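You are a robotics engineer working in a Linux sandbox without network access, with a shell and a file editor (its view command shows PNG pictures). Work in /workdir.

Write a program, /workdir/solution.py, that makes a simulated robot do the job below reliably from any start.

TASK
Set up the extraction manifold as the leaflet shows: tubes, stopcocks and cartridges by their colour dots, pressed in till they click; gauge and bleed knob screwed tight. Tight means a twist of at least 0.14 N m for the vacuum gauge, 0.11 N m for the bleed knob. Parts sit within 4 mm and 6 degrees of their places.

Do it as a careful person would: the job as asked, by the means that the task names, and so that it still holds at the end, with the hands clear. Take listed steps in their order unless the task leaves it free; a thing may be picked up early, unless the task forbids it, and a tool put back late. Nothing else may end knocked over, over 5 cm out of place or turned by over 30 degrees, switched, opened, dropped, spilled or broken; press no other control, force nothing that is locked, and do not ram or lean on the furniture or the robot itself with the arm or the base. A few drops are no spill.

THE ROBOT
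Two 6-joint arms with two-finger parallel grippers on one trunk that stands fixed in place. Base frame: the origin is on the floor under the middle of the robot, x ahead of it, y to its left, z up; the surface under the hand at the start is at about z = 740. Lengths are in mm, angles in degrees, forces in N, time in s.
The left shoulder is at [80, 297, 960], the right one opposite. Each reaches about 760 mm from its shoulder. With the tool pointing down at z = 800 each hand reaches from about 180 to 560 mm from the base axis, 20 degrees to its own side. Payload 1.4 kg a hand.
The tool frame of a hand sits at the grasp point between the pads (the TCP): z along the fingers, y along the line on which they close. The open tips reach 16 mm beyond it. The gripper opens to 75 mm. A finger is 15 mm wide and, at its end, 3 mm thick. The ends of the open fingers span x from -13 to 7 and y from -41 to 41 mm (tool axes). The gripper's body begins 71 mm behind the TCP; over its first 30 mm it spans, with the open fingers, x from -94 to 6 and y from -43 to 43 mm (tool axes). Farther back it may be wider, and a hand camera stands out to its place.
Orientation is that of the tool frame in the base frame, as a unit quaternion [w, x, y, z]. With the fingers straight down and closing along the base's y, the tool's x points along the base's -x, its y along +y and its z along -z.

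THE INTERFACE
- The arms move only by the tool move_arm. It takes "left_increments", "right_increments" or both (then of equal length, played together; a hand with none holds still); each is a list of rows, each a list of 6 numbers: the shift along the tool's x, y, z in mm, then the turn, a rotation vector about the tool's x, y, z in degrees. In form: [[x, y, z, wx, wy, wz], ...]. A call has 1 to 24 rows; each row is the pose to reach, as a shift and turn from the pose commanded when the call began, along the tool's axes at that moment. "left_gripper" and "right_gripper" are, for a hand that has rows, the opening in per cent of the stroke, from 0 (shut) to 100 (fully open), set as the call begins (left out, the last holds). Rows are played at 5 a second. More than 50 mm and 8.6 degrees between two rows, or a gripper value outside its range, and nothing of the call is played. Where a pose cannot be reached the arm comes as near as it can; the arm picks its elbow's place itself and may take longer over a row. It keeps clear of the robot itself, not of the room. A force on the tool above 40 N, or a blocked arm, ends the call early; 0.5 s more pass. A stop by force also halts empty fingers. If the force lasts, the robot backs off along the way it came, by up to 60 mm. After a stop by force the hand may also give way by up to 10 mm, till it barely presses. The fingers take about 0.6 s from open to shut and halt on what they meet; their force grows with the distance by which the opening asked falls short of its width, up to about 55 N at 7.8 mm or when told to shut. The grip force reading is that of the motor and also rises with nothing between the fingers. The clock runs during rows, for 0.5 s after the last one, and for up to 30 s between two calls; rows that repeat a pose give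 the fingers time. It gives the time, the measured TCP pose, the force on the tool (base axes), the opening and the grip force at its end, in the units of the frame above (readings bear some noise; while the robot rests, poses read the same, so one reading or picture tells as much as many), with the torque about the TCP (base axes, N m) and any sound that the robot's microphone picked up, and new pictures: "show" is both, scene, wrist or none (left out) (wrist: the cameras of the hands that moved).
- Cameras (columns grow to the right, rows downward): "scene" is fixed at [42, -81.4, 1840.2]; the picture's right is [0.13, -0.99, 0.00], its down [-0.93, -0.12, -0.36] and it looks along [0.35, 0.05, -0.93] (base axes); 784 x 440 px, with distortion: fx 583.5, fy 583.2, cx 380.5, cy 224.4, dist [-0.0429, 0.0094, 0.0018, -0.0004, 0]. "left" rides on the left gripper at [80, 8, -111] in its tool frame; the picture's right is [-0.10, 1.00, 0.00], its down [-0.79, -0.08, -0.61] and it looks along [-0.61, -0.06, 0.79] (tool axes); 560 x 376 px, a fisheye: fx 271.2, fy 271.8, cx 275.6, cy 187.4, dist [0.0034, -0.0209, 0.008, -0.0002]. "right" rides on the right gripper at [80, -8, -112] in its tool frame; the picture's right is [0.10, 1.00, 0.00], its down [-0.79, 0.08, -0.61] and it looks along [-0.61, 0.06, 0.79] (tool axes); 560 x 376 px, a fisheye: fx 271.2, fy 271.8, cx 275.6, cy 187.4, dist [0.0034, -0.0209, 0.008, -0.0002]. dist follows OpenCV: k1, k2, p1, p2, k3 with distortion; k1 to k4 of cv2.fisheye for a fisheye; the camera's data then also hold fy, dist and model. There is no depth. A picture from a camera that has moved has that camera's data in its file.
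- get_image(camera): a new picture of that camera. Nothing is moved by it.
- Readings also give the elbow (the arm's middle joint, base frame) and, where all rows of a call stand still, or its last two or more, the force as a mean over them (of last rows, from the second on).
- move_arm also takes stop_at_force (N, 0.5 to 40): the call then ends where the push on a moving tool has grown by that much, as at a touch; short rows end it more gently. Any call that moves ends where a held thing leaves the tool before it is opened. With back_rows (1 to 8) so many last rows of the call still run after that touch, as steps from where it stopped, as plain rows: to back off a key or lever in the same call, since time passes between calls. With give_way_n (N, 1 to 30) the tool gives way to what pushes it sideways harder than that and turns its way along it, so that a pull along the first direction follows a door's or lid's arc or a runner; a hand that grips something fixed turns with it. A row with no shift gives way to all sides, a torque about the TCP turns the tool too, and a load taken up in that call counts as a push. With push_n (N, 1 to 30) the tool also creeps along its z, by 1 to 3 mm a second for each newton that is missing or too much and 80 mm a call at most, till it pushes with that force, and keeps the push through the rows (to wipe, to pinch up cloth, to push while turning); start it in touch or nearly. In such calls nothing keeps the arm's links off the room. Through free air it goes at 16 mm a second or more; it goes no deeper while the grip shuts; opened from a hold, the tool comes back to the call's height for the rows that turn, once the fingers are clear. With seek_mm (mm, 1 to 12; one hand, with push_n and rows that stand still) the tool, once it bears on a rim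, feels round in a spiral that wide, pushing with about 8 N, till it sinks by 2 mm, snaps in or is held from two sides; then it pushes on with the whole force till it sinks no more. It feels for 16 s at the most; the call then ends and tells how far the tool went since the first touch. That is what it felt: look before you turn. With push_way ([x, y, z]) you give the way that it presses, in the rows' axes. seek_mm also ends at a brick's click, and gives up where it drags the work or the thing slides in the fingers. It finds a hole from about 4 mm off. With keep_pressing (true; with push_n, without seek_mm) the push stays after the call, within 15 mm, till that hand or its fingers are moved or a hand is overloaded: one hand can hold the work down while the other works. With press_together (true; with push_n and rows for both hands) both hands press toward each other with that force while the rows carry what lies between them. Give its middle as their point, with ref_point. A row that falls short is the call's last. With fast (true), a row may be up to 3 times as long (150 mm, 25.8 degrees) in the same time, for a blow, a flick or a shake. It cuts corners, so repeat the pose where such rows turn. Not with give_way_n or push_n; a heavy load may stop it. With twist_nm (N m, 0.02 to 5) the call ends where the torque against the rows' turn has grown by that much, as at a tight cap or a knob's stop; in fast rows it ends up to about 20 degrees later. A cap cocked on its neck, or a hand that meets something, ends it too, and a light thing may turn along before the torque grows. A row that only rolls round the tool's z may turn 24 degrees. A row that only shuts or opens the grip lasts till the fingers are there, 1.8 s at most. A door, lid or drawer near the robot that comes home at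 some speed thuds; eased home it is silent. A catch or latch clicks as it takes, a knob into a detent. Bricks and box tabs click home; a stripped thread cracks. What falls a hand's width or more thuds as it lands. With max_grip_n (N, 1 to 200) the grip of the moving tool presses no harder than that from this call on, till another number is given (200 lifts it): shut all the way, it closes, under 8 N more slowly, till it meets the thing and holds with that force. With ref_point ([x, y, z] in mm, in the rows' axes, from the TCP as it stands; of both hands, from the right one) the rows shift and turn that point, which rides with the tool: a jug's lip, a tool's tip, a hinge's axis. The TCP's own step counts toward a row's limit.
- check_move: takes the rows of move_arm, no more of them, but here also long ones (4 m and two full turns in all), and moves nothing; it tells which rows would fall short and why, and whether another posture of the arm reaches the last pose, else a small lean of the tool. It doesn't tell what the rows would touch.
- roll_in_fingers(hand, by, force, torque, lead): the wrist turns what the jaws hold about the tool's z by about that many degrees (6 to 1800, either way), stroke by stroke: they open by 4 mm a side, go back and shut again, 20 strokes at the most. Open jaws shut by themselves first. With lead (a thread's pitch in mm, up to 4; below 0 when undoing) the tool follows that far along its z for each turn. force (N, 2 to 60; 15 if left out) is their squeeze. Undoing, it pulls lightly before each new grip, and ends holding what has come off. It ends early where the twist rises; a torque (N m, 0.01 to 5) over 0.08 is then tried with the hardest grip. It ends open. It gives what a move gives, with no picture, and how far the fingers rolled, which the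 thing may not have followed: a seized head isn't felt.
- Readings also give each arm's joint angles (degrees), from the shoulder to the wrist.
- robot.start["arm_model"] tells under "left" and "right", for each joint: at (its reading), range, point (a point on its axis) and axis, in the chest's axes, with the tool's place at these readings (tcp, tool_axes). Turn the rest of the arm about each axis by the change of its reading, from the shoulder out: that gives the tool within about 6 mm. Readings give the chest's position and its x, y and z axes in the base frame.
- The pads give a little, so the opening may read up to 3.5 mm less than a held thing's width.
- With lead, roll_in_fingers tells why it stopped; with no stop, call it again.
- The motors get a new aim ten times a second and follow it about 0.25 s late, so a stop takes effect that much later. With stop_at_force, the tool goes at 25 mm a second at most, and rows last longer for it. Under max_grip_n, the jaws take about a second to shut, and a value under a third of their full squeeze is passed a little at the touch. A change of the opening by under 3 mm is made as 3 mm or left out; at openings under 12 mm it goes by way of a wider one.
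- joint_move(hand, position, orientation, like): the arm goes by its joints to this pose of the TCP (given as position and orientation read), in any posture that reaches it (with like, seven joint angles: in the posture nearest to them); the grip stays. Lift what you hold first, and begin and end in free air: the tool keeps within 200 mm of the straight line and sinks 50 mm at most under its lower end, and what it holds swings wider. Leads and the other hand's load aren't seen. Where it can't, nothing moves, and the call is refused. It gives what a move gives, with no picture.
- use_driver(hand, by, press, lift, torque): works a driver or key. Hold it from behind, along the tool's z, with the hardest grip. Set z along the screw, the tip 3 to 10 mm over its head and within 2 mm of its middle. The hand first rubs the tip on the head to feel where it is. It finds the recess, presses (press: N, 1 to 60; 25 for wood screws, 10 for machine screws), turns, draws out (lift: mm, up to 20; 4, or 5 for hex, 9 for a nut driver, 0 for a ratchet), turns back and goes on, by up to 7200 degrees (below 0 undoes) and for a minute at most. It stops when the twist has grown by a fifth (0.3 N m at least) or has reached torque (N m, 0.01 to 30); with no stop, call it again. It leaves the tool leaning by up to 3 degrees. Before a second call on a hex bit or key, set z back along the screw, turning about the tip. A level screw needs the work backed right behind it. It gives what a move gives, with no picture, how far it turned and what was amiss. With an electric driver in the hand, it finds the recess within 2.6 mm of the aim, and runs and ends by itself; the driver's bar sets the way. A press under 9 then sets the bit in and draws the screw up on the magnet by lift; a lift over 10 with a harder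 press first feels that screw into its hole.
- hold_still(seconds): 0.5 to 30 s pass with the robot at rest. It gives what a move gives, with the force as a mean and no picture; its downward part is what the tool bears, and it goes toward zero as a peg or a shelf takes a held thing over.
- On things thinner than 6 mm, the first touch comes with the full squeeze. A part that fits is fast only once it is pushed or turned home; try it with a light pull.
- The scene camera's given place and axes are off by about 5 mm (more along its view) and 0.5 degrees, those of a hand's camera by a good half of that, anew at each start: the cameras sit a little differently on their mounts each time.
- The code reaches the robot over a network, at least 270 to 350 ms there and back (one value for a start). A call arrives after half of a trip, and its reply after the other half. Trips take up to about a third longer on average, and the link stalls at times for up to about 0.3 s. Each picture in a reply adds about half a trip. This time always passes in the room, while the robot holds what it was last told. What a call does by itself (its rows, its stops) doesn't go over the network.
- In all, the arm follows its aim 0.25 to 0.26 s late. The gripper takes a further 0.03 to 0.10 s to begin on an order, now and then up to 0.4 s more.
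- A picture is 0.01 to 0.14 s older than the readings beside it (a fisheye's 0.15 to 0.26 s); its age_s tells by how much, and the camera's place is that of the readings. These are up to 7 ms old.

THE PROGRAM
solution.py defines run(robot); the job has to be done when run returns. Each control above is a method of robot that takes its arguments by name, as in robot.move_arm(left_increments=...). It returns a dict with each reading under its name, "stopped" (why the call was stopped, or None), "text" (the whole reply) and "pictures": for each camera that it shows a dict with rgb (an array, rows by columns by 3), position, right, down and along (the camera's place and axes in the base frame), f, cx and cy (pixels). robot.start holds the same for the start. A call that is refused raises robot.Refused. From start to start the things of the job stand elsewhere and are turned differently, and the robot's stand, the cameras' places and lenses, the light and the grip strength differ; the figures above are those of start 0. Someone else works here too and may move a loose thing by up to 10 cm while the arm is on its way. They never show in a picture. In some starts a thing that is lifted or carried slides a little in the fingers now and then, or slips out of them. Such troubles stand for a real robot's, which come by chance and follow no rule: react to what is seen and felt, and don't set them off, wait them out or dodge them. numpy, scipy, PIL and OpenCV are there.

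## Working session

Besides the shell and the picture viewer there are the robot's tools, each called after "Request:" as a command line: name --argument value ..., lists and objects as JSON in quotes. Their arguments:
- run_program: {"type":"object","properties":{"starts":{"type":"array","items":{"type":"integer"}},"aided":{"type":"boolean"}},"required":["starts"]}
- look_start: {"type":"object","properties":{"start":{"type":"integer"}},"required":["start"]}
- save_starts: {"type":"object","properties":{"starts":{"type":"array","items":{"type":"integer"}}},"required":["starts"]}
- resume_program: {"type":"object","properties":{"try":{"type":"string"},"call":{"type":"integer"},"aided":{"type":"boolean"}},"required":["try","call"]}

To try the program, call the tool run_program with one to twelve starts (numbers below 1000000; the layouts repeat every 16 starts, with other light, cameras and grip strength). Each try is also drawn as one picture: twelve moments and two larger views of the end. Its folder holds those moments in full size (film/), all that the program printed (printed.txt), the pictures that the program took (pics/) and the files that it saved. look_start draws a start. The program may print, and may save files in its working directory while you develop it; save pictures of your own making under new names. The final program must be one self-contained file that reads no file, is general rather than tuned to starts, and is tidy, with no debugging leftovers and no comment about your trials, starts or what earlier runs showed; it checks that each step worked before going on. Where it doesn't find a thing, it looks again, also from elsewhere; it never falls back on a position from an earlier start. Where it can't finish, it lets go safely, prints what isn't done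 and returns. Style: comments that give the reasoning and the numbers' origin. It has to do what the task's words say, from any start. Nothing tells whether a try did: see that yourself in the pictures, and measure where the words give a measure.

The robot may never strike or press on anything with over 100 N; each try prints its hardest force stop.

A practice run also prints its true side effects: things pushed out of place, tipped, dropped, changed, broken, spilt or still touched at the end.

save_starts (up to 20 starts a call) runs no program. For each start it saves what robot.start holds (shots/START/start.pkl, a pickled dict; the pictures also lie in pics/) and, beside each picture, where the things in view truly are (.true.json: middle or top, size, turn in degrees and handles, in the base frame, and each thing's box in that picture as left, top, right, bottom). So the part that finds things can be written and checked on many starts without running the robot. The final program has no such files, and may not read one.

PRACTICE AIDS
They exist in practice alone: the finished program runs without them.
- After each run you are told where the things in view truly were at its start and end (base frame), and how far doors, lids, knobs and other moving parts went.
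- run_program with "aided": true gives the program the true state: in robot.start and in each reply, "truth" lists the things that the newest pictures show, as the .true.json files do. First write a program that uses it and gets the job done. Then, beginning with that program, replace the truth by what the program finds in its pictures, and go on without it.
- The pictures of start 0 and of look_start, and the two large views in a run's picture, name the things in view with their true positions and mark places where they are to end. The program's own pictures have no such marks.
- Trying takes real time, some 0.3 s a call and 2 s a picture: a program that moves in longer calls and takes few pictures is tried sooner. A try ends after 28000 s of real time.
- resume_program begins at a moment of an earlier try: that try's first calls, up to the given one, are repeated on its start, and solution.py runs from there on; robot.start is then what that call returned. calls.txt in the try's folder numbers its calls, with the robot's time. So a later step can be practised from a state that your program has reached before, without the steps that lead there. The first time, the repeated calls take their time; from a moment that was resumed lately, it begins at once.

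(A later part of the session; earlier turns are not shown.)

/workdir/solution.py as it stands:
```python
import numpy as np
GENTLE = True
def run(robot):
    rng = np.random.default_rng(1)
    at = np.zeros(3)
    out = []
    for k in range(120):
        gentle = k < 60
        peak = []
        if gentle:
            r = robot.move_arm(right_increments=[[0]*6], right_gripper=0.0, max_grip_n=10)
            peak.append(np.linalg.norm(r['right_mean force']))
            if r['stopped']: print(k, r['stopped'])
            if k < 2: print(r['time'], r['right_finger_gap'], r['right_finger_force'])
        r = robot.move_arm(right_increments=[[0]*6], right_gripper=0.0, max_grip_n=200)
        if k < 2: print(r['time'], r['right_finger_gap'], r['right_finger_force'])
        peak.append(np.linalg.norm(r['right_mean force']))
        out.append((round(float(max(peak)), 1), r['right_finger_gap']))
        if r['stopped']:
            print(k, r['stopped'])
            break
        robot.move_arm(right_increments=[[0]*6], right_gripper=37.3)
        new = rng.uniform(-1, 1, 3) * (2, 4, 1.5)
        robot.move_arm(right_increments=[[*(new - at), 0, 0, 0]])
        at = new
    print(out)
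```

```bash
cd /workdir; for r in 036 039 040 041; do for d in runs/${r}_start*; do echo -n "$(basename $d | sed s/_start/_/):$(tail -1 $d/calls.txt | cut -d' ' -f1,2 | tr ' ' '/') "; done; echo; done; cd dev; W=150 ./ov.sh 041_163 'TROUBLE|rouble|tour' | head -30; W=150 ./ov.sh 041_175 'TROUBLE|rouble|tour' | head -30; cat ov.sh; cat mk.sh; cat x9.py
```

```text
036_102:824/1806.7 036_107:795/1704.1 036_108:787/1694.6 036_115:777/1629.9 036_116:831/1689.7 036_120:741/1594.4 036_121:739/1561.8 036_122:728/1499.1 036_126:821/1748.1 036_131:775/1722.6 036_136:846/1764.8 036_96:825/1799.3 
039_137:762/1652.9 039_138:770/1660.0 039_140:752/1617.4 039_142:834/1801.9 039_143:1024/2109.6 039_145:1071/2227.4 039_146:784/1707.8 039_147:883/1815.9 039_149:897/1822.8 039_150:765/1600.6 039_151:2345/4180.3 039_152:771/1640.5 
040_153:773/1605.5 040_154:710/1535.9 040_155:1232/2785.2 040_156:763/1676.2 040_157:689/1413.9 040_158:815/1773.2 040_159:1032/2043.6 040_160:748/1657.9 040_161:1139/2266.2 040_164:782/1691.2 040_167:870/1806.0 040_170:761/1620.8 
041_162:722/1584.6 041_163:1015/2154.2 041_165:788/1663.3 041_166:907/1911.1 041_168:829/1718.5 041_171:804/1658.2 041_172:754/1611.0 041_174:758/1645.7 041_175:1107/2327.7 041_177:1882/4819.3 041_183:814/1720.9 041_185:724/1563.6 
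[106] TROUBLE the fingers missed the gauge
[183] TROUBLE the gauge lies badly in the hand
[284] TROUBLE the gauge does not go in
[305] TROUBLE the gauge was not seen where it had been
[207] TROUBLE the left arm falls short
[221] TROUBLE the knob was not seen where it had been
[232] TROUBLE the knob was not seen where it had been
[323] TROUBLE the fingers slipped off the knob
#!/bin/bash
# ov.sh run [pattern]
grep -E "${2:-TROUBLE|>> (drag|relocate)}" /workdir/runs/${1/_/_start}/trace.txt | sed -e 's/  */ /g' -e 's/\[ /[/g' -e 's/ [0-9]*s\]/]/' | cut -c1-${W:-150}
#!/bin/bash
cd /workdir; cat src/*.py dev/harness.py dev/$1 > solution.py; python -m py_compile solution.py && rm -rf __pycache__
MAXT=20; MAXS=9000
```

```bash
cd /workdir; cat src/e_world.py
```

```text
# ---------------------------------------------------------------- the bench

# Where things of this job can lie: within the arms' reach, short of the next bench's kit.
AREA = ((160, 900), (-740, 680))
# The bench begins just ahead of the robot's plate.
BENCH_EDGE = 195
# The bench top, and the robot's plate, mast and arm columns out to where check_move refuses a pose.
FURNITURE = [block((0, 1500), (-1500, 1500), (BENCH - 200, BENCH - 1)), block((-150, 174), (-424, 424), (790, 855)),
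             block((-150, 40), (-70, 70), (855, 1600))] + [rod(71, 855, 1010, *shoulder(hand)[:2]) for hand in HANDS]


class World:
    """All things, where they are believed to be."""

    def __init__(self):
        for kind in ('tank', 'rack', 'lid', 'leaflet', 'tray', 'stand', 'gauge', 'knob', 'plug'):
            setattr(self, kind, Thing(kind))
        self.parts = {kind: [Thing(kind) for _ in COLOURS] for kind in TRAY_ROWS}
        self.things = [self.tank, self.rack, self.lid, self.leaflet, self.tray, self.stand, self.gauge,
                       self.knob, self.plug] + sum(self.parts.values(), [])
        self.stocked = False
        self.borders, self.mishaps = None, []

    def placed(self, without=()):
        """Things with a known place; one that fell from a hand has none."""
        return [t for t in self.things if t.pose is not None and t.holder is None and t not in without
                and not (t.astray and t.pose[2, 3] > BENCH + 30)]

    def riders(self, thing):
        return [t for t in self.things if t.seat is thing]

    def put(self, thing, T):
        """Give a thing a new pose; what stands in it goes along."""
        for rider in self.riders(thing) if thing.pose is not None else ():
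            rider.pose = T @ inverse(thing.pose) @ rider.pose
        thing.pose = T

    def obstacles(self, without=(), more=()):
        return Solids(FURNITURE + [s for t in self.placed(without) for s in t.solids()] + list(more))

    def fallen(self):
        """The solids of things that fell from a hand, as high as they can have landed."""
        return [s for t in self.things if t.astray for s in t.solids(raised(t.pose, min(0, BENCH + TANK_RIM - t.pose[2, 3])))]

    def ground(self, area, thing):
        """Points on which a thing may rest: the bench, and for one that fell also the large things."""
        points = np.stack(np.meshgrid(*[np.arange(*span, 4.0) for span in area], BENCH), -1).reshape(-1, 3)
        if thing.astray:
            large = [t for t in self.placed([thing, self.leaflet]) if t.kind not in RESTS]
            points[:, 2] = Solids([s for t in large for s in t.solids(clear=False)]).top(points)
        return points

    def sunk(self, thing):
        """How far a thing reaches down into the tank."""
        points = apply(inverse(self.tank.pose), skin(thing.solids())[:, :3])
        return np.max(TANK_RIM - points[(np.abs(points[:, :2]) < (111, 38)).all(1), 2], initial=0)

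    def bad_luck(self, poses):
        """A cost for tool poses like those in which something went wrong, so that a new try differs."""
        return sum(4 * (np.linalg.norm((poses - T)[..., :3, 3], axis=-1) < 50)
                   * (np.linalg.norm((poses - T)[..., :3, :3], axis=(-2, -1)) < 0.5) for T in self.mishaps)

    def mark_borders(self):
        solids = Solids([s for t in self.placed() for s in t.solids()])
        self.borders = solids.low.min(0)[:2], solids.high.max(0)[:2]

    def screens(self, without=(), more=()):
        return Solids(FURNITURE[1:] + [s for t in self.placed(without) for s in t.solids(clear=False)] + list(more))

    def edges(self, thing, without=()):
        """A thing's own edges, with those of the parts that stand in plain view in it, and of the tray's empty holes."""
        if thing is self.tray and not self.stocked:
            filled = [moved(pose(place), Thing(row).edges) for row, place, _ in TRAY_HOLES if place[0] < TRAY_X[5]]
            return np.vstack([thing.edges] + [edges[edges[:, 2] > 45] for edges in filled])
        if thing.kind in ('stopcock', 'plug'):
            return np.vstack([luer_outline(), thing.edges[thing.edges[:, TINT].max(1) > 0]])
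        riders = {r: inverse(thing.pose) @ r.pose for r in self.riders(thing) if thing in (self.tray, self.lid)}
        rims = [ring((x, y, TRAY_TOP), radius, -LIGHT, 8) for _, (x, y, _), radius in TRAY_HOLES
                if thing is self.tray and all(np.hypot(*T[:2, 3] - (x, y)) > 10 for T in riders.values())]
        return np.vstack([thing.edges] + rims + [moved(T, r.edges) for r, T in riders.items() if r not in without])
```

```bash
cd /workdir; cat src/b_shapes.py src/b_things.py
```

```text
# ---------------------------------------------------------------- edges and solids

# An edge sample: its point, its direction, the way to its inner side, the change of colour on
# stepping inside, a face that must look at the camera, one that must not, how squarely the first
# must, and whether the change may as well be the other way (shiny metal, unknown background).
POINT, ALONG, INWARD, TINT, SHOWN, TURNED = (slice(k, k + 3) for k in range(0, 18, 3))
LEAST, EITHER = 18, 19
NONE = np.zeros(3)
LIGHT = np.ones(3) / 3
# Apart from LIGHT the tints sum to nothing, so they don't care how bright the background is.
TINTS = {'red': (0.8, -0.4, -0.4), 'yellow': (0.45, 0.3, -0.75), 'green': (-0.7, 1, -0.3),
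         'blue': (-0.5, -0.3, 0.8), 'purple': (0.2, -1, 0.8), 'grey': (-0.5, -0.35, -0.15),
         'orange': (0.7, -0.1, -0.6), 'teal': (-1, 0.6, 0.4), 'brass': (0, 0.8, -0.8)}


def samples(points, along, inward, tint, shown=EZ, turned=NONE, least=0.15):
    columns = [np.broadcast_to(np.array(v, float), np.shape(points))
               for v in (points, along, inward, tint, shown, turned)]
    return np.column_stack(columns + [np.full(len(points), least), np.zeros(len(points))])


def line(start, end, inward, tint, step=10, **faces):
    start, end = np.array(start, float), np.array(end, float)
    count = max(2, round(np.linalg.norm(end - start) / step))
    points = start + (end - start) * ((np.arange(count) + 0.5) / count)[:, None]
    return samples(points, unit(end - start), inward, tint, **faces)


def spokes(count, phase=0.0):
    angles = (np.arange(count) + phase) * 2 * np.pi / count
    return np.column_stack([np.cos(angles), np.sin(angles), 0 * angles])


def ring(centre, radius, tint, count=12, shown=EZ):
    """The outline of a flat dot or hole."""
    out = spokes(count)
    return samples(centre + radius * out, np.cross(EZ, out), -out, tint, shown)


def frame(x, y, z, tint, centre=(0, 0), skyline=True, step=10):
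    """The outline of a level rectangle; as a skyline, only where no side face shows beside it."""
    half, centre = np.array([x, y, 0.0]), np.array([*centre, z], float)
    return np.vstack([line(centre + half * (out - side), centre + half * (out + side), -out, tint, step,
                           turned=out * skyline) for out, side in ((EX, EY), (-EX, EY), (EY, EX), (-EY, EX))])


def skirt(x, y, z, tint, centre=(0, 0), sides=(EX, -EX, EY, -EY)):
    """The lower edges of a box's side faces."""
    half, centre = np.array([x, y, 0.0]), np.array([*centre, z], float)
    return np.vstack([line(centre + half * (out - np.cross(EZ, out)), centre + half * (out + np.cross(EZ, out)),
                           EZ, tint, shown=out) for out in sides])


def posts(x, y, low, high, tint, centre):
    """The upright edges of a box, where they are its outline."""
    half, centre = np.array([x, y, 0.0]), np.array([*centre, 0.0])
    return np.vstack([line(centre + half * (out + side) + low * EZ, centre + half * (out + side) + high * EZ,
                           -half * (out + side), tint, 2, shown=out, turned=side, least=0)
                      for way in (1, -1) for out, side in zip(spokes(4), spokes(4, way))])


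def barrel(radius, low, high, tint, ends='bb', count=3):
    """A cylinder round z: its two flanks, and its ends as a band's border (b), free (f) or unseen."""
    out, edges = spokes(20), []
    for z, way in itertools.product(low + (high - low) * (np.arange(count) + 0.5) / count, (0.5, -0.5)):
        edges.append(samples(radius * out + z * EZ, EZ, -out, tint, spokes(20, way), spokes(20, -way), 0))
    out = spokes(14 if radius < 9 else 26)
    for z, way, end in ((low, -EZ, ends[0]), (high, EZ, ends[1])):
        rim = radius * out + z * EZ, np.cross(EZ, out)
        if end in 'bf':
            edges.append(samples(*rim, -way, tint, out, way * (end == 'f'), 0.2))
        if end == 'f':
            edges.append(samples(*rim, -out, tint, way, out, 0))
    return np.vstack(edges)


def near_rim(radius, z, face):
    """Where a cylinder's end meets its flank. Two opposite poses share their outline, but not this."""
    out = spokes(26)
    return either(samples(radius * out + z * EZ, np.cross(EZ, out), -out, LIGHT, face, -out, 0.25))


def coat(radius, low, high, bore=0.0):
    """Samples spread over a cylinder's flank and ends; the lower end has a hole."""
    flank = [samples(radius * spokes(12) + z * EZ, EZ, EZ, NONE, spokes(12), least=0.5) for z in np.linspace(low, high, 4)[1:3]]
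    ends = [ring((0, 0, z), r, NONE, 6, face) for z, face, inner in ((low, -EZ, bore), (high, EZ, 0))
            for r in np.linspace(inner, radius, 4)[1:3]]
    return np.vstack(flank + ends)


def either(edges):
    edges[:, EITHER] = 1
    return edges


def moved(T, edges):
    edges = edges.copy()
    for part in (POINT, ALONG, INWARD, SHOWN, TURNED):
        edges[:, part] = edges[:, part] @ T[:3, :3].T
    edges[:, POINT] += T[:3, 3]
    return edges


def block(x, y, z, rounded=0.0):
    """A solid from its three ranges: its pose, half sizes and the radius of its upright edges."""
    ranges = np.array([x, y, z], float)
    return pose(ranges.mean(1)), np.ptp(ranges, axis=1) / 2, rounded


def rod(radius, low, high, x=0.0, y=0.0):
    return block((x - radius, x + radius), (y - radius, y + radius), (low, high), radius)


class Solids:
    """A set of placed solids that tells how far points are from it."""

    def __init__(self, solids):
        self.poses = np.array([s[0] for s in solids]).reshape(-1, 4, 4)
        self.halves = np.array([s[1] for s in solids]).reshape(-1, 3)
        self.rounds = np.array([s[2] for s in solids])
        extent = np.einsum('mij,mj->mi', np.abs(self.poses[:, :3, :3]), self.halves)
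        self.low, self.high = self.poses[:, :3, 3] - extent, self.poses[:, :3, 3] + extent

    def distance(self, points, within):
        """Distance of each point, below 0 inside; exact only up to `within`."""
        result = np.full(len(points), float(within))
        near = ((self.low < points.max(0) + within) & (self.high > points.min(0) - within)).all(1)
        for m in np.flatnonzero(near):
            close = np.flatnonzero(((points > self.low[m] - within) & (points < self.high[m] + within)).all(1))
            if len(close):
                over = np.abs((points[close] - self.poses[m, :3, 3]) @ self.poses[m, :3, :3]) - self.halves[m]
                a, b = over[:, 0] + self.rounds[m], over[:, 1] + self.rounds[m]
                a, b = outside(a, b) - self.rounds[m], over[:, 2]
                result[close] = np.minimum(result[close], outside(a, b))
        return result

    def top(self, points):
        """How high the solids, which have to stand upright, reach over or under each point."""
        heights = np.full(points.shape[:-1], BENCH)
        for T, half, high in zip(self.poses, self.halves, self.high):
            inside = (np.abs((points[..., :2] - T[:2, 3]) @ T[:2, :2]) < half[:2]).all(-1)
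            heights[inside] = np.maximum(heights[inside], high[2])
        return heights


def outside(a, b):
    return np.hypot(np.maximum(a, 0), np.maximum(b, 0)) + np.minimum(np.maximum(a, b), 0)


# ---------------------------------------------------------------- the kit

# Frames: x runs from the red dot to the grey one, dots and levers face -y, z = 0 is the foot.
# The sizes were measured on the kit with the cameras.
COLOURS = ('red', 'yellow', 'green', 'blue', 'purple')
PORTS = dict(zip(COLOURS + ('grey',), 36 * (np.arange(6) - 2.5)))
TANK_FLOOR, TANK_RIM, BLOCK_TOP, RACK_TOP, LID_UNDER, LID_TOP, TRAY_TOP = 10, 122, 32, 60, 20, 42, 30
LID_HEIGHT = 104
VALVE_HOLES = {'gauge': (-32, -93.3), 'knob': (32, -93.3)}
# Rows of the tray: their y, the height of a part's foot in them, and the radius of their holes.
TRAY_ROWS = {'tube': (48, 4, 8.8), 'cartridge': (0, 4, 8.8), 'stopcock': (-48, 22, 2.6)}
TRAY_X = 42 * (np.arange(6) - 2.5)
TRAY_HOLES = [(row, (x, y, z), radius) for row, (y, z, radius) in TRAY_ROWS.items() for x in TRAY_X[:5 + (row == 'stopcock')]]
# The coloured band of a part: its radius, and the heights between which it lies.
BANDS = {'tube': (8.1, 78.2, 96), 'cartridge': (7.8, 44.4, 64), 'stopcock': (5.9, 26, 34.7)}
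# Parts that are the same at any spin about their axis.
SPINNING = ('tube', 'cartridge', 'plug', 'gauge', 'knob')


def tank_shape():
    teal, centre = np.array(TINTS['teal']), (0, -79.7)
    edges = [frame(118.3, 45.2, TANK_RIM, teal, skyline=False), frame(111, 38, TANK_RIM, -teal, skyline=False),
             frame(56.3, 34.6, BLOCK_TOP, LIGHT, centre, step=7), skirt(56.3, 34.6, 1, LIGHT, centre, (EX, -EX, -EY)),
             ring((*VALVE_HOLES['gauge'], BLOCK_TOP), 6.5, -LIGHT), ring((*VALVE_HOLES['knob'], BLOCK_TOP), 4, -LIGHT)]
    glass = [block((-118.3, 118.3), y, (0, TANK_RIM)) for y in ((-45.2, -38), (38, 45.2))]
    glass += [block(x, (-45.2, 45.2), (0, TANK_RIM)) for x in ((-118.3, -111), (111, 118.3))]
    solids = [block((-56.3, 56.3), (-114.3, -45), (0, BLOCK_TOP)), block((56, 86), (-85, -74), (10, 22))]
    return edges, solids, glass


def rack_shape():
    edges = [frame(109, 36.3, RACK_TOP, LIGHT), skirt(109, 36.3, 0, LIGHT, sides=(EX, -EX))]
    for colour, x in PORTS.items():
        edges += [ring((x, -24.2, RACK_TOP), 6.7, TINTS[colour], 10), ring((x, 0, RACK_TOP), 8.5, -LIGHT, 10)]
    return edges, [block((-109, 109), (-36, 36), (0, RACK_TOP)), block((-3, 3), (-15, 15), (RACK_TOP, 108))], []


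def lid_shape():
    edges = [frame(122, 48, 30, LIGHT), skirt(122, 48, LID_UNDER, LIGHT), frame(109, 12.2, LID_TOP, (-0.6, -0.6, 1.3))]
    for colour, x in PORTS.items():
        edges += [ring((x, -29.2, 30), 7.6, TINTS[colour], 10), ring((x, 0, LID_TOP), 2.8, -LIGHT, 8)]
    solids = [block((-122, 122), (-48, 48), (LID_UNDER, 30)), block((-109, 109), (-12, 12), (30, LID_TOP))]
    return edges, solids, [block((-109, 109), (-36, 36), (0, LID_UNDER))]


def tray_shape():
    return [frame(128, 70, TRAY_TOP, LIGHT, skyline=False)], [block((-128, 128), (-70, 70), (0, TRAY_TOP))], []


def stand_shape():
    edges = [frame(65, 28, 15, LIGHT, skyline=False, step=7), ring((-32, 0, 15), 7, -LIGHT), ring((32, 0, 15), 4.4, -LIGHT)]
    return edges, [block((-65, 65), (-28, 28), (0, 15))], []


def leaflet_shape():
    sheet = spun(0, 60, (0, 0, 3))
    edges = [line((-211, 0, 0), (211, 0, 0), EY, LIGHT)]
    edges += [line((x, 0, 0), (x, 150, 0), -np.sign(x) * EX, LIGHT) for x in (-211, 211)]
    board = block((-211, 211), (0, 350), (-30, 0))
    return [moved(sheet, np.vstack(edges))], [(sheet @ board[0], *board[1:]), block((-211, 211), (0, 160), (0, 6))], []


def tube_shape(colour=None):
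    edges = [barrel(8.1, 40, 100, LIGHT, '-f'), barrel(8.1, 8, 40, LIGHT, '--')]
    if colour:
        edges.append(barrel(*BANDS['tube'], TINTS[colour]))
    return edges, [], [rod(8, 0, 100)]


def cartridge_shape(colour=None):
    edges = [barrel(10.5, 72.5, 74, LIGHT, '-f', 1), barrel(7.7, 11, 44, LIGHT, '--', 5), barrel(1.9, 0, 6, LIGHT, 'f-')]
    if colour:
        edges.append(barrel(*BANDS['cartridge'], TINTS[colour]))
    return edges, [rod(7.8, 9, 73), rod(10.5, 72.5, 74), rod(2, 0, 9)], []


def held_cartridge_outline(colour):
    """A cartridge from close by. In the fingers' shade its band is dark rather than coloured."""
    tint = np.array(TINTS[colour]) / 2 - LIGHT
    borders, flanks = barrel(*BANDS['cartridge'], tint, 'bb', 0), barrel(*BANDS['cartridge'], tint, '--', 6)
    mouth = [barrel(10.5, 72.5, 74, LIGHT, 'b-', 0), ring((0, 0, 74), 6.5, LIGHT, 16)]
    return np.vstack([*cartridge_shape()[0], *mouth, either(flanks), borders, moved(spun(2, 13), borders)])


def stopcock_shape(colour=None):
    edges = [ring((0, 0, 35), 2.7, -LIGHT, 8)]
    if colour:
        edges += [barrel(*BANDS['stopcock'], TINTS[colour], 'bf', 2), posts(1.5, 2, 9.3, 25, TINTS[colour], (0, -12))]
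    return edges, [rod(6, 8, 35), rod(2, 0, 8), block((-3.5, 3.5), (-15, 0), (10, 25))], []


def lever_outline(colour):
    """What tells from any side how a stopcock is turned: the lever's ends, and its hub, which goes right through."""
    tint, hub = TINTS[colour], spun(0, 90, (0, 0, 17))
    return np.vstack([frame(1.5, 2, 25, tint, (0, -12)), skirt(1.5, 2, 9.3, tint, (0, -12)),
                      moved(hub, barrel(3.8, 5.5, 10, tint, '--', 2)), moved(hub, barrel(3.8, -7.3, -5.5, tint, 'f-', 1))])


def luer_outline():
    """The stem and body of a stopcock or the plug, which only stand out away from the pale tray and lid."""
    return either(np.vstack([barrel(2, 0, 7, LIGHT, 'f-'), barrel(5.8, 8, 26, LIGHT, 'f-', 4)]))


def plug_shape():
    return [ring((0, 0, 26), 5.7, LIGHT), barrel(5.7, 8, 25, -LIGHT, 'b-', 2)], [rod(5.7, 8, 26), rod(2, 0, 8)], []


def gauge_shape():
    edges = [ring((0, 0, 39.6), 20.6, LIGHT, 36), either(barrel(20.7, 18.1, 40, LIGHT, 'ff')), near_rim(20.3, 18.6, -EZ),
             barrel(5.5, 0, 10, TINTS['brass'], 'f-'), barrel(9.3, 9.2, 18, TINTS['brass'], 'f-')]
    return edges, [rod(21, 18, 40), rod(9, 10, 18), rod(5.5, 0, 10)], []


def knob_shape():
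    edges = [barrel(12.9, 13.4, 28.4, TINTS['orange'], 'ff'), barrel(3.6, 0, 9.7, TINTS['brass'], 'f-', 2),
             barrel(7, 9.7, 13.4, TINTS['brass'], '--', 1), ring((0, 0, 9.7), 7, (-1, 0.7, 0.3), 14, -EZ),
             near_rim(12.7, 28.4, EZ), near_rim(12.7, 13.4, -EZ)]
    return edges, [rod(13, 14, 28), rod(3.6, 0, 14)], []


SHAPES = dict(tank=tank_shape, rack=rack_shape, lid=lid_shape, tray=tray_shape, stand=stand_shape,
              leaflet=leaflet_shape, tube=tube_shape, cartridge=cartridge_shape, stopcock=stopcock_shape,
              plug=plug_shape, gauge=gauge_shape, knob=knob_shape)
# Stubby parts have much the same outline in several poses, so their colours have to tell how they lie:
# each surface with its colour (None for the part's own), the merit of showing it, and the cost of not.
COATS = {'gauge': [(coat(5.5, 0, 16), 'brass', 20, 8), (coat(21, 18, 40, 11), 'dull', 0, 100)],
         'knob': [(coat(3.6, 0, 12), 'brass', 15, 4), (coat(13, 14, 28, 7), 'orange', 0, 20)],
         'stopcock': [(coat(5.9, 26, 35), None, 0, 20), (line((0, -13, 11), (0, -13, 25), EY, NONE, 2, least=-1), None, 5, 8)]}


def on_side(radius, middle, slant=0.0):
    return spun(1, 90 - slant, (0, 0, radius)) @ pose((0, 0, -middle))


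# The ways in which a thing can rest on the bench; those not named only stand.
RESTS = {'gauge': [pose(), on_side(21, 29), spun(1, 180, (0, 0, 40)), on_side(22.8, 29, 40)],
         'knob': [pose(), on_side(13, 21), spun(1, 180, (0, 0, 28)), on_side(14.7, 21, 33)],
         'cartridge': [on_side(9.1, 41, 2.5)], 'tube': [on_side(8, 50)],
         'stopcock': [on_side(height, 21) @ spun(2, roll) for height, roll in ((6, 6), (6, 174), (7.4, -90))], 'plug': [on_side(5.7, 17)]}
# One that fell or was pushed may also have landed on its end, or lean on something.
ON_END = {'cartridge': [pose(), spun(1, 180, (0, 0, 74))], 'tube': [pose()], 'stopcock': [pose()], 'plug': [pose()]}
PROPPED = {'gauge': [on_side(23, 29, slant) for slant in (-22, 22)], 'knob': [on_side(14, 21, -22)],
           'cartridge': [on_side(height, 41, slant) for height, slant in ((18, -20), (18, 20), (30, 43), (38, 65))],
           'tube': [on_side(height, 50, slant) for height, slant in ((22, -18), (22, 18), (38, 40), (47, 58), (50, 73))],
           'stopcock': [on_side(11, 21, slant) @ spun(2, roll) for slant in (-20, 20) for roll in (6, 174)],
           'plug': [on_side(9, 17, slant) for slant in (-20, 20)]}


class Thing:
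    """A part of the kit and what is known of it."""

    def __init__(self, kind, colour=None):
        self.kind = kind
        self.pose = None
        self.seat, self.depth = None, 0.0
        self.holder, self.missed = None, 0
        self.astray = self.vouched = self.done = False
        self.paint(colour)

    def paint(self, colour):
        self.colour = colour
        self.name = f'{colour} {self.kind}' if colour else self.kind
        edges, self.opaque, self.clear = SHAPES[self.kind](*[colour] * (self.kind in TRAY_ROWS))
        self.edges = np.vstack(edges)

    def solids(self, at=None, clear=True):
        at = self.pose if at is None else at
        return [(at @ T, half, rounded) for T, half, rounded in self.opaque + self.clear * clear]

    def is_round(self):
        """Whether it stands so that turning it on the bench changes nothing."""
        return self.kind in SPINNING and abs(self.pose[2, 2]) > 0.9

    def rests(self, at, anywhere=False):
        """Whether this is a pose in which it lies on the bench, or on any level top."""
        ways = RESTS.get(self.kind, [pose()]) + ON_END.get(self.kind, [])
        return any(np.abs(at - raised(rest, BENCH))[2, :4 - anywhere].max() < 1e-3 for rest in ways)

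    def marks(self):
        """Points of the thing by whose colour it can be picked out of a picture."""
        if self.kind in ('rack', 'lid'):
            y, z = (-24.2, RACK_TOP) if self.kind == 'rack' else (-29.2, 30)
            return [((PORTS[colour], y, z), colour) for colour in COLOURS]
        if self.kind in BANDS:
            return [((0, 0, np.mean(BANDS[self.kind][1:])), self.colour)]
        return dict(tank=[((0, -41.6, TANK_RIM), 'teal'), ((0, 41.6, TANK_RIM), 'teal')],
                    tray=[((105, 20, TRAY_TOP), 'pale')], stand=[((0, 0, 15), 'pale')],
                    leaflet=[((0, 5, 12), 'pale')], plug=[((0, 0, 17), 'pale')],
                    gauge=[((0, 0, 36), 'pale'), ((0, 0, 8), 'yellow')], knob=[((0, 0, 21), 'orange')])[self.kind]
```

```bash
cd /workdir; cat src/c_vision.py src/d_arm.py
```

```text
# ---------------------------------------------------------------- pictures

# The middle and half width of each hue, and its least saturation; the bench is a dull blue.
HUES = {'red': (0, 12, 0.3), 'orange': (22, 11, 0.45), 'yellow': (47, 13, 0.33), 'green': (137, 24, 0.25),
        'teal': (182, 17, 0.2), 'blue': (228, 11, 0.45), 'purple': (269, 20, 0.25), 'brass': (48, 16, 0.25)}


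class Picture:
    """A hand's picture with its fisheye lens; `place` is the camera's pose as the robot gives it."""

    def __init__(self, data):
        self.rgb = np.asarray(data['rgb'])
        self.size = np.array(self.rgb.shape[1::-1])
        self.focal = np.array([data['f'], data['fy']])
        self.centre = np.array([data['cx'], data['cy']])
        self.dist = list(data['dist'])
        axes = np.column_stack([data['right'], data['down'], data['along']])
        self.place = pose(data['position'], Rotation.from_matrix(axes).as_matrix())
        image = self.rgb.astype(np.float32)
        self.sharp = cv2.GaussianBlur(image, (0, 0), 0.7)
        soft = cv2.GaussianBlur(image, (0, 0), 1.5)
        self.slopes = np.dstack(np.gradient(soft, axis=(1, 0))).reshape(-1, 6)
        self.hsv = cv2.cvtColor(self.sharp / 255, cv2.COLOR_RGB2HSV).reshape(-1, 3)
        self.hidden = np.zeros(self.rgb.shape[:2], np.uint8)

    def bend(self, flat):
        """The lens law of cv2.fisheye, on angles from the axis."""
        k, r2 = self.dist, (flat ** 2).sum(-1, keepdims=True)
        return flat * (1 + r2 * (k[0] + r2 * (k[1] + r2 * (k[2] + r2 * k[3]))))

    def project(self, points):
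        """Pixels of points given in the camera's frame."""
        side, depth = points[..., :2], points[..., 2:]
        off = np.linalg.norm(side, axis=-1, keepdims=True) + 1e-9
        return self.bend(side / off * np.minimum(np.arctan2(off, depth), 1.4)) * self.focal + self.centre

    def rays(self, pixels):
        bent = (np.asarray(pixels, float) - self.centre) / self.focal
        flat = bent.copy()
        for _ in range(8):
            flat += bent - self.bend(flat)
        off = np.linalg.norm(flat, axis=-1, keepdims=True) + 1e-9
        return np.concatenate([flat / off * np.sin(off), np.cos(off)], -1)

    def cells(self, pixels):
        whole = np.clip(np.rint(pixels).astype(np.int32), 0, self.size - 1)
        return whole[..., 1] * self.size[0] + whole[..., 0]

    def shows(self, points, between=False):
        """Which of these points lie in the picture, in the lens's field and not behind the hand."""
        pixels = self.project(points)
        return (((pixels > 4) & (pixels < self.size - 5)).all(-1) & (unit(points)[..., 2] > 0.5)
                & (self.hidden.ravel()[self.cells(pixels)] <= between))

    def hide(self, points, front=False):
        """Rule out what a convex body covers; only a front part hides what is between the pads."""
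        pixels = np.rint(self.project(points[unit(points)[:, 2] > 0.2])).astype(np.int32)
        if len(pixels) > 2:
            hull = cv2.convexHull(pixels)
            cv2.fillConvexPoly(self.hidden, hull, 1 + front)
            cv2.polylines(self.hidden, [hull], True, 1 + front, 1 if front else 7)

    def is_colour(self, pixels, colour):
        """Whether these pixels have the colour; 'pale' is anything well brighter than most of them."""
        hue, depth, value = self.hsv[self.cells(pixels)].T
        if colour == 'pale':
            return value > 1.3 * np.percentile(value, 35)
        if colour == 'dull':
            return (depth < 0.45) | (value < 0.2)
        middle, width, least = HUES[colour]
        return (np.abs((hue - middle + 180) % 360 - 180) < width) & (depth > least) & (value > (0.08 if colour == 'brass' else 0.2))

    def normals(self, view, edges):
        """Pixels of the edges, and the direction across each that points to its inner side."""
        pixels = self.project(apply(view, edges[:, POINT]))
        along = unit(self.project(apply(view, edges[:, POINT] + edges[:, ALONG] / 2)) - pixels)
        inward = self.project(apply(view, edges[:, POINT] + edges[:, INWARD] / 2)) - pixels
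        across = along[:, ::-1] * [-1, 1]
        return pixels, across * np.where((across * inward).sum(1) < 0, -1, 1)[:, None]

    def agreement(self, pixels, across, edges):
        """-1 to 1: whether the picture changes at these pixels as each edge says it should."""
        weights = (across[:, :, None] * edges[:, None, TINT]).reshape(-1, 6).astype(np.float32)
        return saturated(np.einsum('...k,...k', self.slopes[self.cells(pixels)], weights), edges, 4)

    def find_edges(self, pixels, across, edges, reach):
        """The step nearest to each pixel, across its edge, and whether there is one at all."""
        steps = np.arange(-reach - 1, reach + 1.1, 0.5)
        profile = 0
        for side in (-1, 0, 1):
            at = (pixels + side * across[:, ::-1] * [-1, 1])[:, None] + across[:, None] * steps[:, None]
            profile = profile + cv2.remap(self.sharp, at.astype(np.float32), None, cv2.INTER_CUBIC,
                                          borderMode=cv2.BORDER_REPLICATE) / 3
        profile = (profile * edges[:, None, TINT]).sum(2)
        slope = profile[:, 2:] - profile[:, :-2]
        slope = np.where(edges[:, EITHER, None], np.abs(slope), slope)
        before, here, after = slope[:, :-2], slope[:, 1:-1], slope[:, 2:]
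        peaks = np.where((here >= before) & (here > after) & (here > 3), here, 0)
        best = np.arange(len(pixels)), (peaks * np.exp(-0.5 * (steps[2:-2] / reach) ** 2)).argmax(1)
        bow = np.minimum(before[best] - 2 * here[best] + after[best], -1e-6)
        offset = steps[2:-2][best[1]] + np.clip((before[best] - after[best]) / bow, -1, 1) / 4
        return pixels + across * offset[:, None], peaks[best] > 0


def saturated(change, edges, knee):
    """A change of colour as a vote, so that one strong stray edge counts no more than a right one."""
    vote = change / (np.abs(change) + knee)
    return np.where(edges[:, EITHER], np.abs(vote) - 0.2, vote)


def facing(edges, eye):
    """Which edges can be seen from a point given in their own frame."""
    sight = unit(eye - edges[:, POINT])
    return (((sight * edges[:, SHOWN]).sum(-1) > edges[:, LEAST])
            & ((sight * edges[:, TURNED]).sum(-1) <= 0))


def screened(points, eye, screens, depth=0.8, first=3.0):
    """Whether the line of sight to each point runs through a solid, by more than the depth."""
    steps = np.r_[first, np.arange(6, 40, 4), np.arange(40, 130, 7), np.arange(130, 420, 25)]
    steps = np.minimum(steps, np.linalg.norm(eye - points, axis=1)[:, None])
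    probes = points[:, None] + unit(eye - points)[:, None] * steps[..., None]
    return screens.distance(probes.reshape(-1, 3), 3).reshape(len(points), -1).min(1) < -depth


class Fit:
    """Least-squares fit of the camera's pose and of things' poses to the edges in one picture.

    The unknowns are rows (shift and turn), each with a prior spread: one for the frame that
    carries the camera, and one for each thing. Things in the camera's own hand move with it.
    """

    def __init__(self, picture, carrier, mount, spread):
        self.picture, self.mount = picture, mount
        self.priors, self.spreads = [carrier], [np.array(spread, float)]
        self.rows = np.zeros((1, 6))
        self.items = []
        self.covariance = np.eye(6)

    def pose(self, k):
        return self.priors[k] @ from_row(self.change(k))

    def camera(self):
        return self.pose(0) @ self.mount

    def change(self, k):
        return self.rows[k] * self.spreads[k]

    def view(self, k):
        return inverse(self.mount if self.items[k - 1]['held'] else self.camera()) @ self.pose(k)

    def linearise(self, k, points):
        """Pixels of a thing's points, and how they move with each unknown (in its spreads)."""
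        view = self.view(k)
        seen = apply(view, points)
        pixels = self.picture.project(seen)
        lens = np.stack([self.picture.project(seen + 0.01 * e) - pixels for e in np.eye(3)], -1) * 100

        def moves(frame, local):
            shift = lens @ frame[:3, :3]
            return np.concatenate([shift, np.radians(np.cross(local[:, None], shift))], -1)

        slopes = np.zeros((len(points), 2, len(self.rows), 6))
        slopes[:, :, k] = moves(view, points) * self.spreads[k]
        if not self.items[k - 1]['held']:
            slopes[:, :, 0] = -moves(inverse(self.mount), apply(self.mount, seen)) * self.spreads[0]
        return pixels, slopes.reshape(len(points), 2, -1)

    def visible(self, k):
        item, view = self.items[k - 1], self.view(k)
        edges = item['edges']
        edges = edges[facing(edges, inverse(view)[:3, 3])]
        between = np.abs(apply(self.pose(k), edges[:, POINT])[:, 1]) < item['gap'] / 2 + 1.5
        edges = edges[self.picture.shows(apply(view, edges[:, POINT]), between & item['held'])]
        if item['screens'] is not None and len(edges):
            # The screens were placed round the thing's expected pose, so the test is made there.
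            at = self.priors[0] @ self.priors[k] if item['held'] else self.priors[k]
            edges = edges[~screened(apply(at, edges[:, POINT]), apply(at, inverse(view)[:3, 3]), item['screens'])]
        return edges

    def solve(self, tolerance):
        for _ in range(3):
            normal, right = np.eye(self.rows.size), -self.rows.ravel()
            for k, item in enumerate(self.items, 1):
                points, found, across = item['matches']
                if len(points):
                    pixels, slopes = self.linearise(k, points)
                    slopes = np.einsum('ni,nij->nj', across, slopes)
                    item['misses'] = ((found - pixels) * across).sum(1)
                    # Neighbouring samples of an edge share their errors, hence a whole pixel each.
                    weights = 1 / (1 + (item['misses'] / tolerance) ** 2) / max(1.0, tolerance) ** 2
                    # Glare makes a whole thing look about 0.4 px larger or smaller; that is solved for too.
                    swell, total = weights @ slopes, weights.sum() + 1 / 0.4 ** 2
                    normal = normal + slopes.T @ (slopes * weights[:, None]) - np.outer(swell, swell) / total
                    right = right + slopes.T @ (weights * item['misses']) - swell * (weights @ item['misses']) / total
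            self.covariance = np.linalg.inv(normal)
            self.rows = self.rows + (self.covariance @ right).reshape(-1, 6)

    def search(self, k):
        """Try the ways in which the thing may lie off in the picture, on a grid about 3 px fine."""
        edges = self.visible(k)
        edges = edges[::len(edges) // 110 + 1]
        pixels, slopes = self.linearise(k, edges[:, POINT])
        across = self.picture.normals(self.view(k), edges)[1]
        root = np.linalg.cholesky(self.covariance)
        _, sizes, ways = np.linalg.svd(slopes.reshape(2 * len(edges), -1) @ root, full_matrices=False)
        sizes = sizes[:5] / np.sqrt(len(edges))
        step = 2.5
        while np.prod(2 * (2.7 * sizes // step) + 1) > 25000:
            step *= 1.1
        grid = np.stack(np.meshgrid(*[np.arange(-(2.7 * s // step), 2.7 * s // step + 1) * step / (s + 1e-9)
                                      for s in sizes]), -1).reshape(-1, len(sizes))
        grid = grid[(grid ** 2).sum(1) < 11]
        changes = grid @ ways[:len(sizes)] @ root.T
        tried = pixels + (changes @ slopes.reshape(2 * len(edges), -1).T).reshape(len(grid), -1, 2)
        scores = self.picture.agreement(tried, across, edges).mean(1) - 0.006 * (grid ** 2).sum(1)
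        self.rows = self.rows + changes[scores.argmax()].reshape(-1, 6)

    def add(self, edges, prior, spread, held=False, screens=None, least=0.5, gap=0.0):
        """Match one more thing. Gives its number, or None if too few of its edges are found."""
        before = self.rows, self.covariance
        item = dict(edges=edges, held=held, gap=gap, screens=screens, share=0.0, count=0, shown=0)
        self.items.append(item)
        self.priors.append(prior)
        self.spreads.append(np.array(spread, float) + 1e-3)
        self.rows = np.vstack([self.rows, np.zeros(6)])
        self.covariance = np.eye(self.rows.size)
        self.covariance[:-6, :-6] = before[1]
        k = len(self.items)
        if len(self.visible(k)) >= 10:
            self.search(k)
            for reach in (5, 3.5, 2.5, 2):
                shown = self.visible(k)
                if len(shown) < 10:
                    item['share'] = 0.0
                    break
                pixels, across = self.picture.normals(self.view(k), shown)
                found, there = self.picture.find_edges(pixels, across, shown, reach)
                item['matches'], item['misses'] = (shown[there, POINT], found[there], across[there]), np.zeros(0)
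                self.solve(reach / 4)
                item['count'] = int((np.abs(item['misses']) < 1).sum())
                item['share'], item['shown'] = item['count'] / len(shown), len(shown)
        self.last = item
        if item['share'] >= least and item['count'] >= 8:
            return k
        for kept in (self.items, self.priors, self.spreads):
            kept.pop()
        self.rows, self.covariance = before
        return None

    def merit(self):
        """How well the last thing matched: a found edge counts for it, a missing one a little less against it."""
        return 1.6 * self.last['count'] - 0.6 * self.last['shown']


def contrast(picture, camera, edges, axes, origins, count):
    """-1 to 1 for each origin: how well the picture bears out so many edges of a thing placed there."""
    view, shown = inverse(camera), edges[facing(edges, (camera[:3, 3] - np.median(origins, 0)) @ axes)]
    some = shown[np.linspace(0, len(shown) - 1, min(count, len(shown))).astype(int)]
    steps = some[:, POINT] + np.array([2.5, -2.5])[:, None, None] * some[:, INWARD]
    seen = apply(view, origins)[:, None, None] + steps @ (view[:3, :3] @ axes).T
    colours = picture.sharp.reshape(-1, 3)[picture.cells(picture.project(seen.astype(np.float32)))]
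    return saturated(((colours[:, 0] - colours[:, 1]) * some[:, TINT]).sum(-1), some, 15).sum(1) / max(len(some), 10)


def best_few(scored):
    chosen = []
    for score, T in sorted(scored, key=lambda pair: -pair[0])[:120]:
        if score > 0.1 and len(chosen) < 4 and all(max(np.divide(apart(T, other), (15, 25))) > 1 for other in chosen):
            chosen.append(T)
    return chosen


def candidates(picture, camera, edges, marks, rest, ground, screens, headings):
    """The likeliest few poses of a thing that rests in this way on one of the ground's points.

    Each spot of the right colour is tried as one of the thing's marks, at each of the headings.
    """
    view, eye = inverse(camera), camera[:3, 3]
    edges, scored = moved(rest, edges), []
    for point, colour in marks:
        point = apply(rest, point)
        spots = ground[np.linalg.norm(ground - eye, axis=1) < 600] + point[2] * EZ
        spots = spots[picture.shows(apply(view, spots))]
        if len(spots):
            spots = spots[picture.is_colour(picture.project(apply(view, spots)), colour)]
        if len(spots) * len(headings) > 300000:
            spots = spots[(np.rint((spots[:, :2] - spots[0, :2]) / 4) % 2 == 0).all(1)]
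        if len(spots):
            spots = spots[~screened(spots, eye, screens, -2, 0.1)]
        for axes in turn(2, headings) if len(spots) else ():
            origins = spots - axes @ point
            # A few edges weed out most spots; all of them then rank the rest.
            for count, kept in ((16, 40), (90, 3)):
                scores = contrast(picture, camera, edges, axes, origins, count)
                best = np.argsort(-scores)[:kept]
                origins, scores = origins[best], scores[best]
            scored += [(score, pose(origin, axes)) for score, origin in zip(scores, origins)]
    return [T @ rest for T in best_few(scored)]


def candidates_askew(picture, camera, edges, dots):
    """The likeliest few poses of the rack or the lid, however they lean.

    Three evenly spaced dots fix the line on which all lie; the roll about that line is tried out.
    """
    pixels, rays, scored = np.indices(picture.size).T.reshape(-1, 2), [], []
    for _, colour in dots:
        mask = picture.is_colour(pixels, colour).reshape(picture.hidden.shape).astype(np.uint8)
        stats, middles = cv2.connectedComponentsWithStats(mask)[2:]
        areas = stats[1:, cv2.CC_STAT_AREA]
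        rays.append([camera[:3, :3] @ picture.rays(middles[k + 1]) for k in np.argsort(-areas)[:5] if areas[k] > 20])
    for trio in ((0, 2, 4), (0, 1, 2), (1, 2, 3), (2, 3, 4)):
        first, _, last = (np.array(dots[k][0]) for k in trio)
        for a, b, c in itertools.product(*(rays[k] for k in trio)):
            depths = np.linalg.lstsq(np.column_stack([a, c]), 2 * b, rcond=None)[0]
            ends = depths[:, None] * [a, c]
            if depths.min() > 0.6 and angle_between(ends.sum(0), b) < 0.4 and angle_between(a, c) > 7:
                ends *= (last - first)[0] / np.linalg.norm(ends[1] - ends[0])
                along = ends[1] - ends[0]
                for axes in turn(2, heading(along)) @ turn(1, angle_between(along, EZ) - 90) @ turn(0, np.arange(-96, 97, 6)):
                    origin = camera[:3, 3] + ends[0] - axes @ first
                    scored.append((contrast(picture, camera, edges, axes, origin[None], 200)[0], pose(origin, axes)))
    return best_few(scored)
# ---------------------------------------------------------------- the arm and its shape

# Lengths and ranges as in robot.start['arm_model'], without the third joint, which is fixed.
SIDE = {'left': -1.0, 'right': 1.0}
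UPPER_ARM, FOREARM, WRIST, HAND, OFFSET = 264.0, (245.0, 60.0), 74.0, 166.3, 44.0
RANGES = np.array([[-148, 173], [-88, 118], [2, 175], [-88, 88], [2, 178], [-118, 118]]) + (0.3, -0.3)
# Plans keep inside these: the elbow and the wrist's yaw stop short of the postures in which they lose
# a direction, and the roll short of its end by what its reading may be off.
LIMITS = np.array([[-148, 173], [-88, 118], [28, 175], [-88, 88], [12, 168], [-115, 115.0]])
STROKE, PAD_GIVE = 75.0, 4.0
# How hard each joint pulls toward its aim, in N m a radian, from pressing on fixed things.
STIFFNESS = np.array([400, 400, 350, 15, 10, 10])
# An aim 120 mm or 25 degrees from the hand counts as a blocked arm, and the robot drops it.
OVERREACH = 114, 23.5
# The play of the first joint to either side, from pictures taken after moves in both directions.
PLAY = 0.13


def shoulder(hand):
    return np.array([60, -300 * SIDE[hand], 960])


def camera_place(hand):
    return np.array([84, -8 * SIDE[hand], -117])


def links(hand, joints):
    """The frame after each joint, and the tool's."""
    side = SIDE[hand]
    return list(itertools.accumulate([
        spun(2, side * joints[0], shoulder(hand)), spun(1, joints[1], (20, 0, 0)),
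        spun(1, joints[2] - 90, (0, 0, UPPER_ARM)), spun(1, joints[3], (FOREARM[0], 0, FOREARM[1])),
        spun(2, side * (90 - joints[4]), (WRIST, 0, 0)), spun(0, side * joints[5]),
        spun(1, 90, (HAND, 0, -OFFSET))], np.matmul))


def posture(hand, T):
    """Joint angles for one tool pose or many, elbow up. Out of reach, the elbow comes out all but straight."""
    side = SIDE[hand]
    x, y, z = np.moveaxis(T[..., :3, 3] - HAND * T[..., :3, 2] - OFFSET * T[..., :3, 0] - shoulder(hand), -1, 0)
    swing = np.arctan2(y, x)
    axes = turn(2, -np.degrees(swing)) @ T[..., :3, :3]
    yaw = np.arcsin(np.clip(axes[..., 1, 2], -1, 1))
    pitch = np.arctan2(-axes[..., 2, 2], axes[..., 0, 2])
    roll = np.arctan2(axes[..., 1, 0], axes[..., 1, 1])
    out, up = np.hypot(x, y) - 20 - WRIST * np.cos(pitch), z + WRIST * np.sin(pitch)
    fore = np.hypot(*FOREARM)
    bend = np.arccos(np.clip((out ** 2 + up ** 2 - UPPER_ARM ** 2 - fore ** 2) / (2 * UPPER_ARM * fore), -1, 0.99))
    lift = np.arctan2(out, up) - np.arctan2(fore * np.sin(bend), UPPER_ARM + fore * np.cos(bend))
    elbow = bend + np.arctan2(*FOREARM[::-1])
    angles = side * swing, lift, elbow, pitch - lift - elbow + np.pi / 2, np.pi / 2 - side * yaw, side * roll
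    return np.degrees(np.stack(angles, -1))


def leeway(joints):
    """How far each joint is from the nearer end of its range."""
    return np.minimum(joints - LIMITS[:, 0], LIMITS[:, 1] - joints)


def joint_slopes(hand, joints):
    """How the tool shifts and turns, in its own axes, for a degree of each joint."""
    frames = links(hand, joints)
    axes = np.array([frame_[:3, k] for frame_, k in zip(frames, (2, 1, 1, 1, 2, 0))])
    axes[[0, 4, 5]] *= SIDE[hand] * np.array([[1], [-1], [1]])
    levers = frames[6][:3, 3] - np.array([frame_[:3, 3] for frame_ in frames[:6]])
    return np.hstack([np.radians(np.cross(axes, levers)) @ frames[6][:3, :3], axes @ frames[6][:3, :3]]).T


def stretch(hand, joints, wrench):
    """How far beyond its angle each joint has to aim for a force and a torque (N mm) in the tool's axes."""
    return np.degrees(np.r_[np.degrees(wrench[:3]), wrench[3:]] @ joint_slopes(hand, joints) / 1000 / STIFFNESS)


def straining(hand, T, force, point):
    """The aim at which a tool that is held at T pushes with a force, given in the base's axes, on a point."""
    joints, force = posture(hand, T), T[:3, :3].T @ force
    return links(hand, joints + stretch(hand, joints, np.r_[force, np.cross(point, force)]))[6]


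def within_a_row(step):
    """A row may be 50 mm and 8.6 degrees from the one before."""
    return step / max(1, np.linalg.norm(step[:3]) / 49, np.linalg.norm(step[3:]) / 8.4)


def finger_points():
    """The skin of a finger from its pad at y = 0, as the other hand's camera showed it: a wedge."""
    points = []
    for z in (16, 13, 10, 6, 2, -2, -7, -12, -18, -24, -30, -36, -43, -50, -56, -62):
        far = np.interp(z, (-62, -43, -30, 16), (-94, -64, -45, -7))
        thick = np.interp(z, (-46, -35, -24, -4, 16), (26, 19, 13, 6.5, 2.7))
        xs = np.linspace(far, 7.5, int((7.5 - far) / (4 if z > -10 else 7)) + 2)
        points += [(x, y, z) for x in xs for y in (0, thick)]
        points += [(x, y, z) for x in (far, 7.5) for y in np.arange(5, thick - 2, 6)]
    return np.array(points)


def finger_outline():
    """The open fingers' outline as their own camera sees it: slanted back, outer side, tip."""
    edges = []
    for side in (1, -1):
        for start, end, inward, step in (((-8.9, 37.35, 12), (-41.4, 37.35, -36), EY, 3),
                                         ((8.4, 38.7, 12), (8.5, 43.5, -15), -EY, 2.5),
                                         ((8.5, 43.5, -15), (8.7, 55.7, -45), -EY, 2.5),
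                                         ((5.6, 38.1, 16), (5.6, 39.4, 16), -EX - EZ, 1)):
            mirror = np.array([1, side, 1])
            edges.append(line(mirror * start, mirror * end, mirror * inward, -LIGHT, step, least=-1))
    return np.vstack(edges)


def box_points(x, y, z, step):
    axes = [np.linspace(low, high, int((high - low) / step) + 2) for low, high in (x, y, z)]
    points = np.stack(np.meshgrid(*axes), -1).reshape(-1, 3)
    return points[((points == points.min(0)) | (points == points.max(0))).any(1)]


def balls(start, end, radius):
    count = int(np.linalg.norm(np.subtract(end, start)) / radius * 1.5) + 1
    return np.column_stack([np.linspace(start, end, count), np.full(count, radius)])


FINGER = finger_points()
BODY = box_points((-94, 6), (-43, 43), (-92, -62), 11)
# The forearm and the wrist's motors, in the frames of their links.
ARM_BALLS = {2: np.vstack([balls((0, 0, 0), (60, 0, 60), 50), balls((60, 0, 60), (245, 0, 60), 45)]),
             3: np.vstack([balls((10, 0, 0), (74, 0, 0), 42), balls((68, 0, 40), (68, 0, 72), 42)])}


def skin(solids):
    """Points on the surface of these solids, as balls without a radius."""
    parts = []
    for T, half, rounded in solids:
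        points = box_points(*zip(-half, half), 12 if half.max() > 60 else 7)
        if rounded:
            points[:, :2] *= rounded / np.maximum(np.hypot(*points[:, :2].T), rounded)[:, None]
        parts.append(apply(T, points))
    return np.pad(np.vstack(parts), ((0, 0), (0, 1)))


@functools.cache
def hand_balls(hand, gap):
    """The hand as small and large balls; the small ones grow away from the tips, whose place is known best."""
    points = np.vstack([FINGER + (0, gap / 2, 0), FINGER * (1, -1, 1) - (0, gap / 2, 0), BODY])
    camera = camera_place(hand)
    return (np.column_stack([points, np.clip((6 - points[:, 2]) * 0.04, 0, 4)]),
            np.vstack([balls((-OFFSET, 0, -110), (-OFFSET, 0, -180), 38), balls((-10, 0, -117), camera, 11),
                       balls(camera, camera, 26)]))
```

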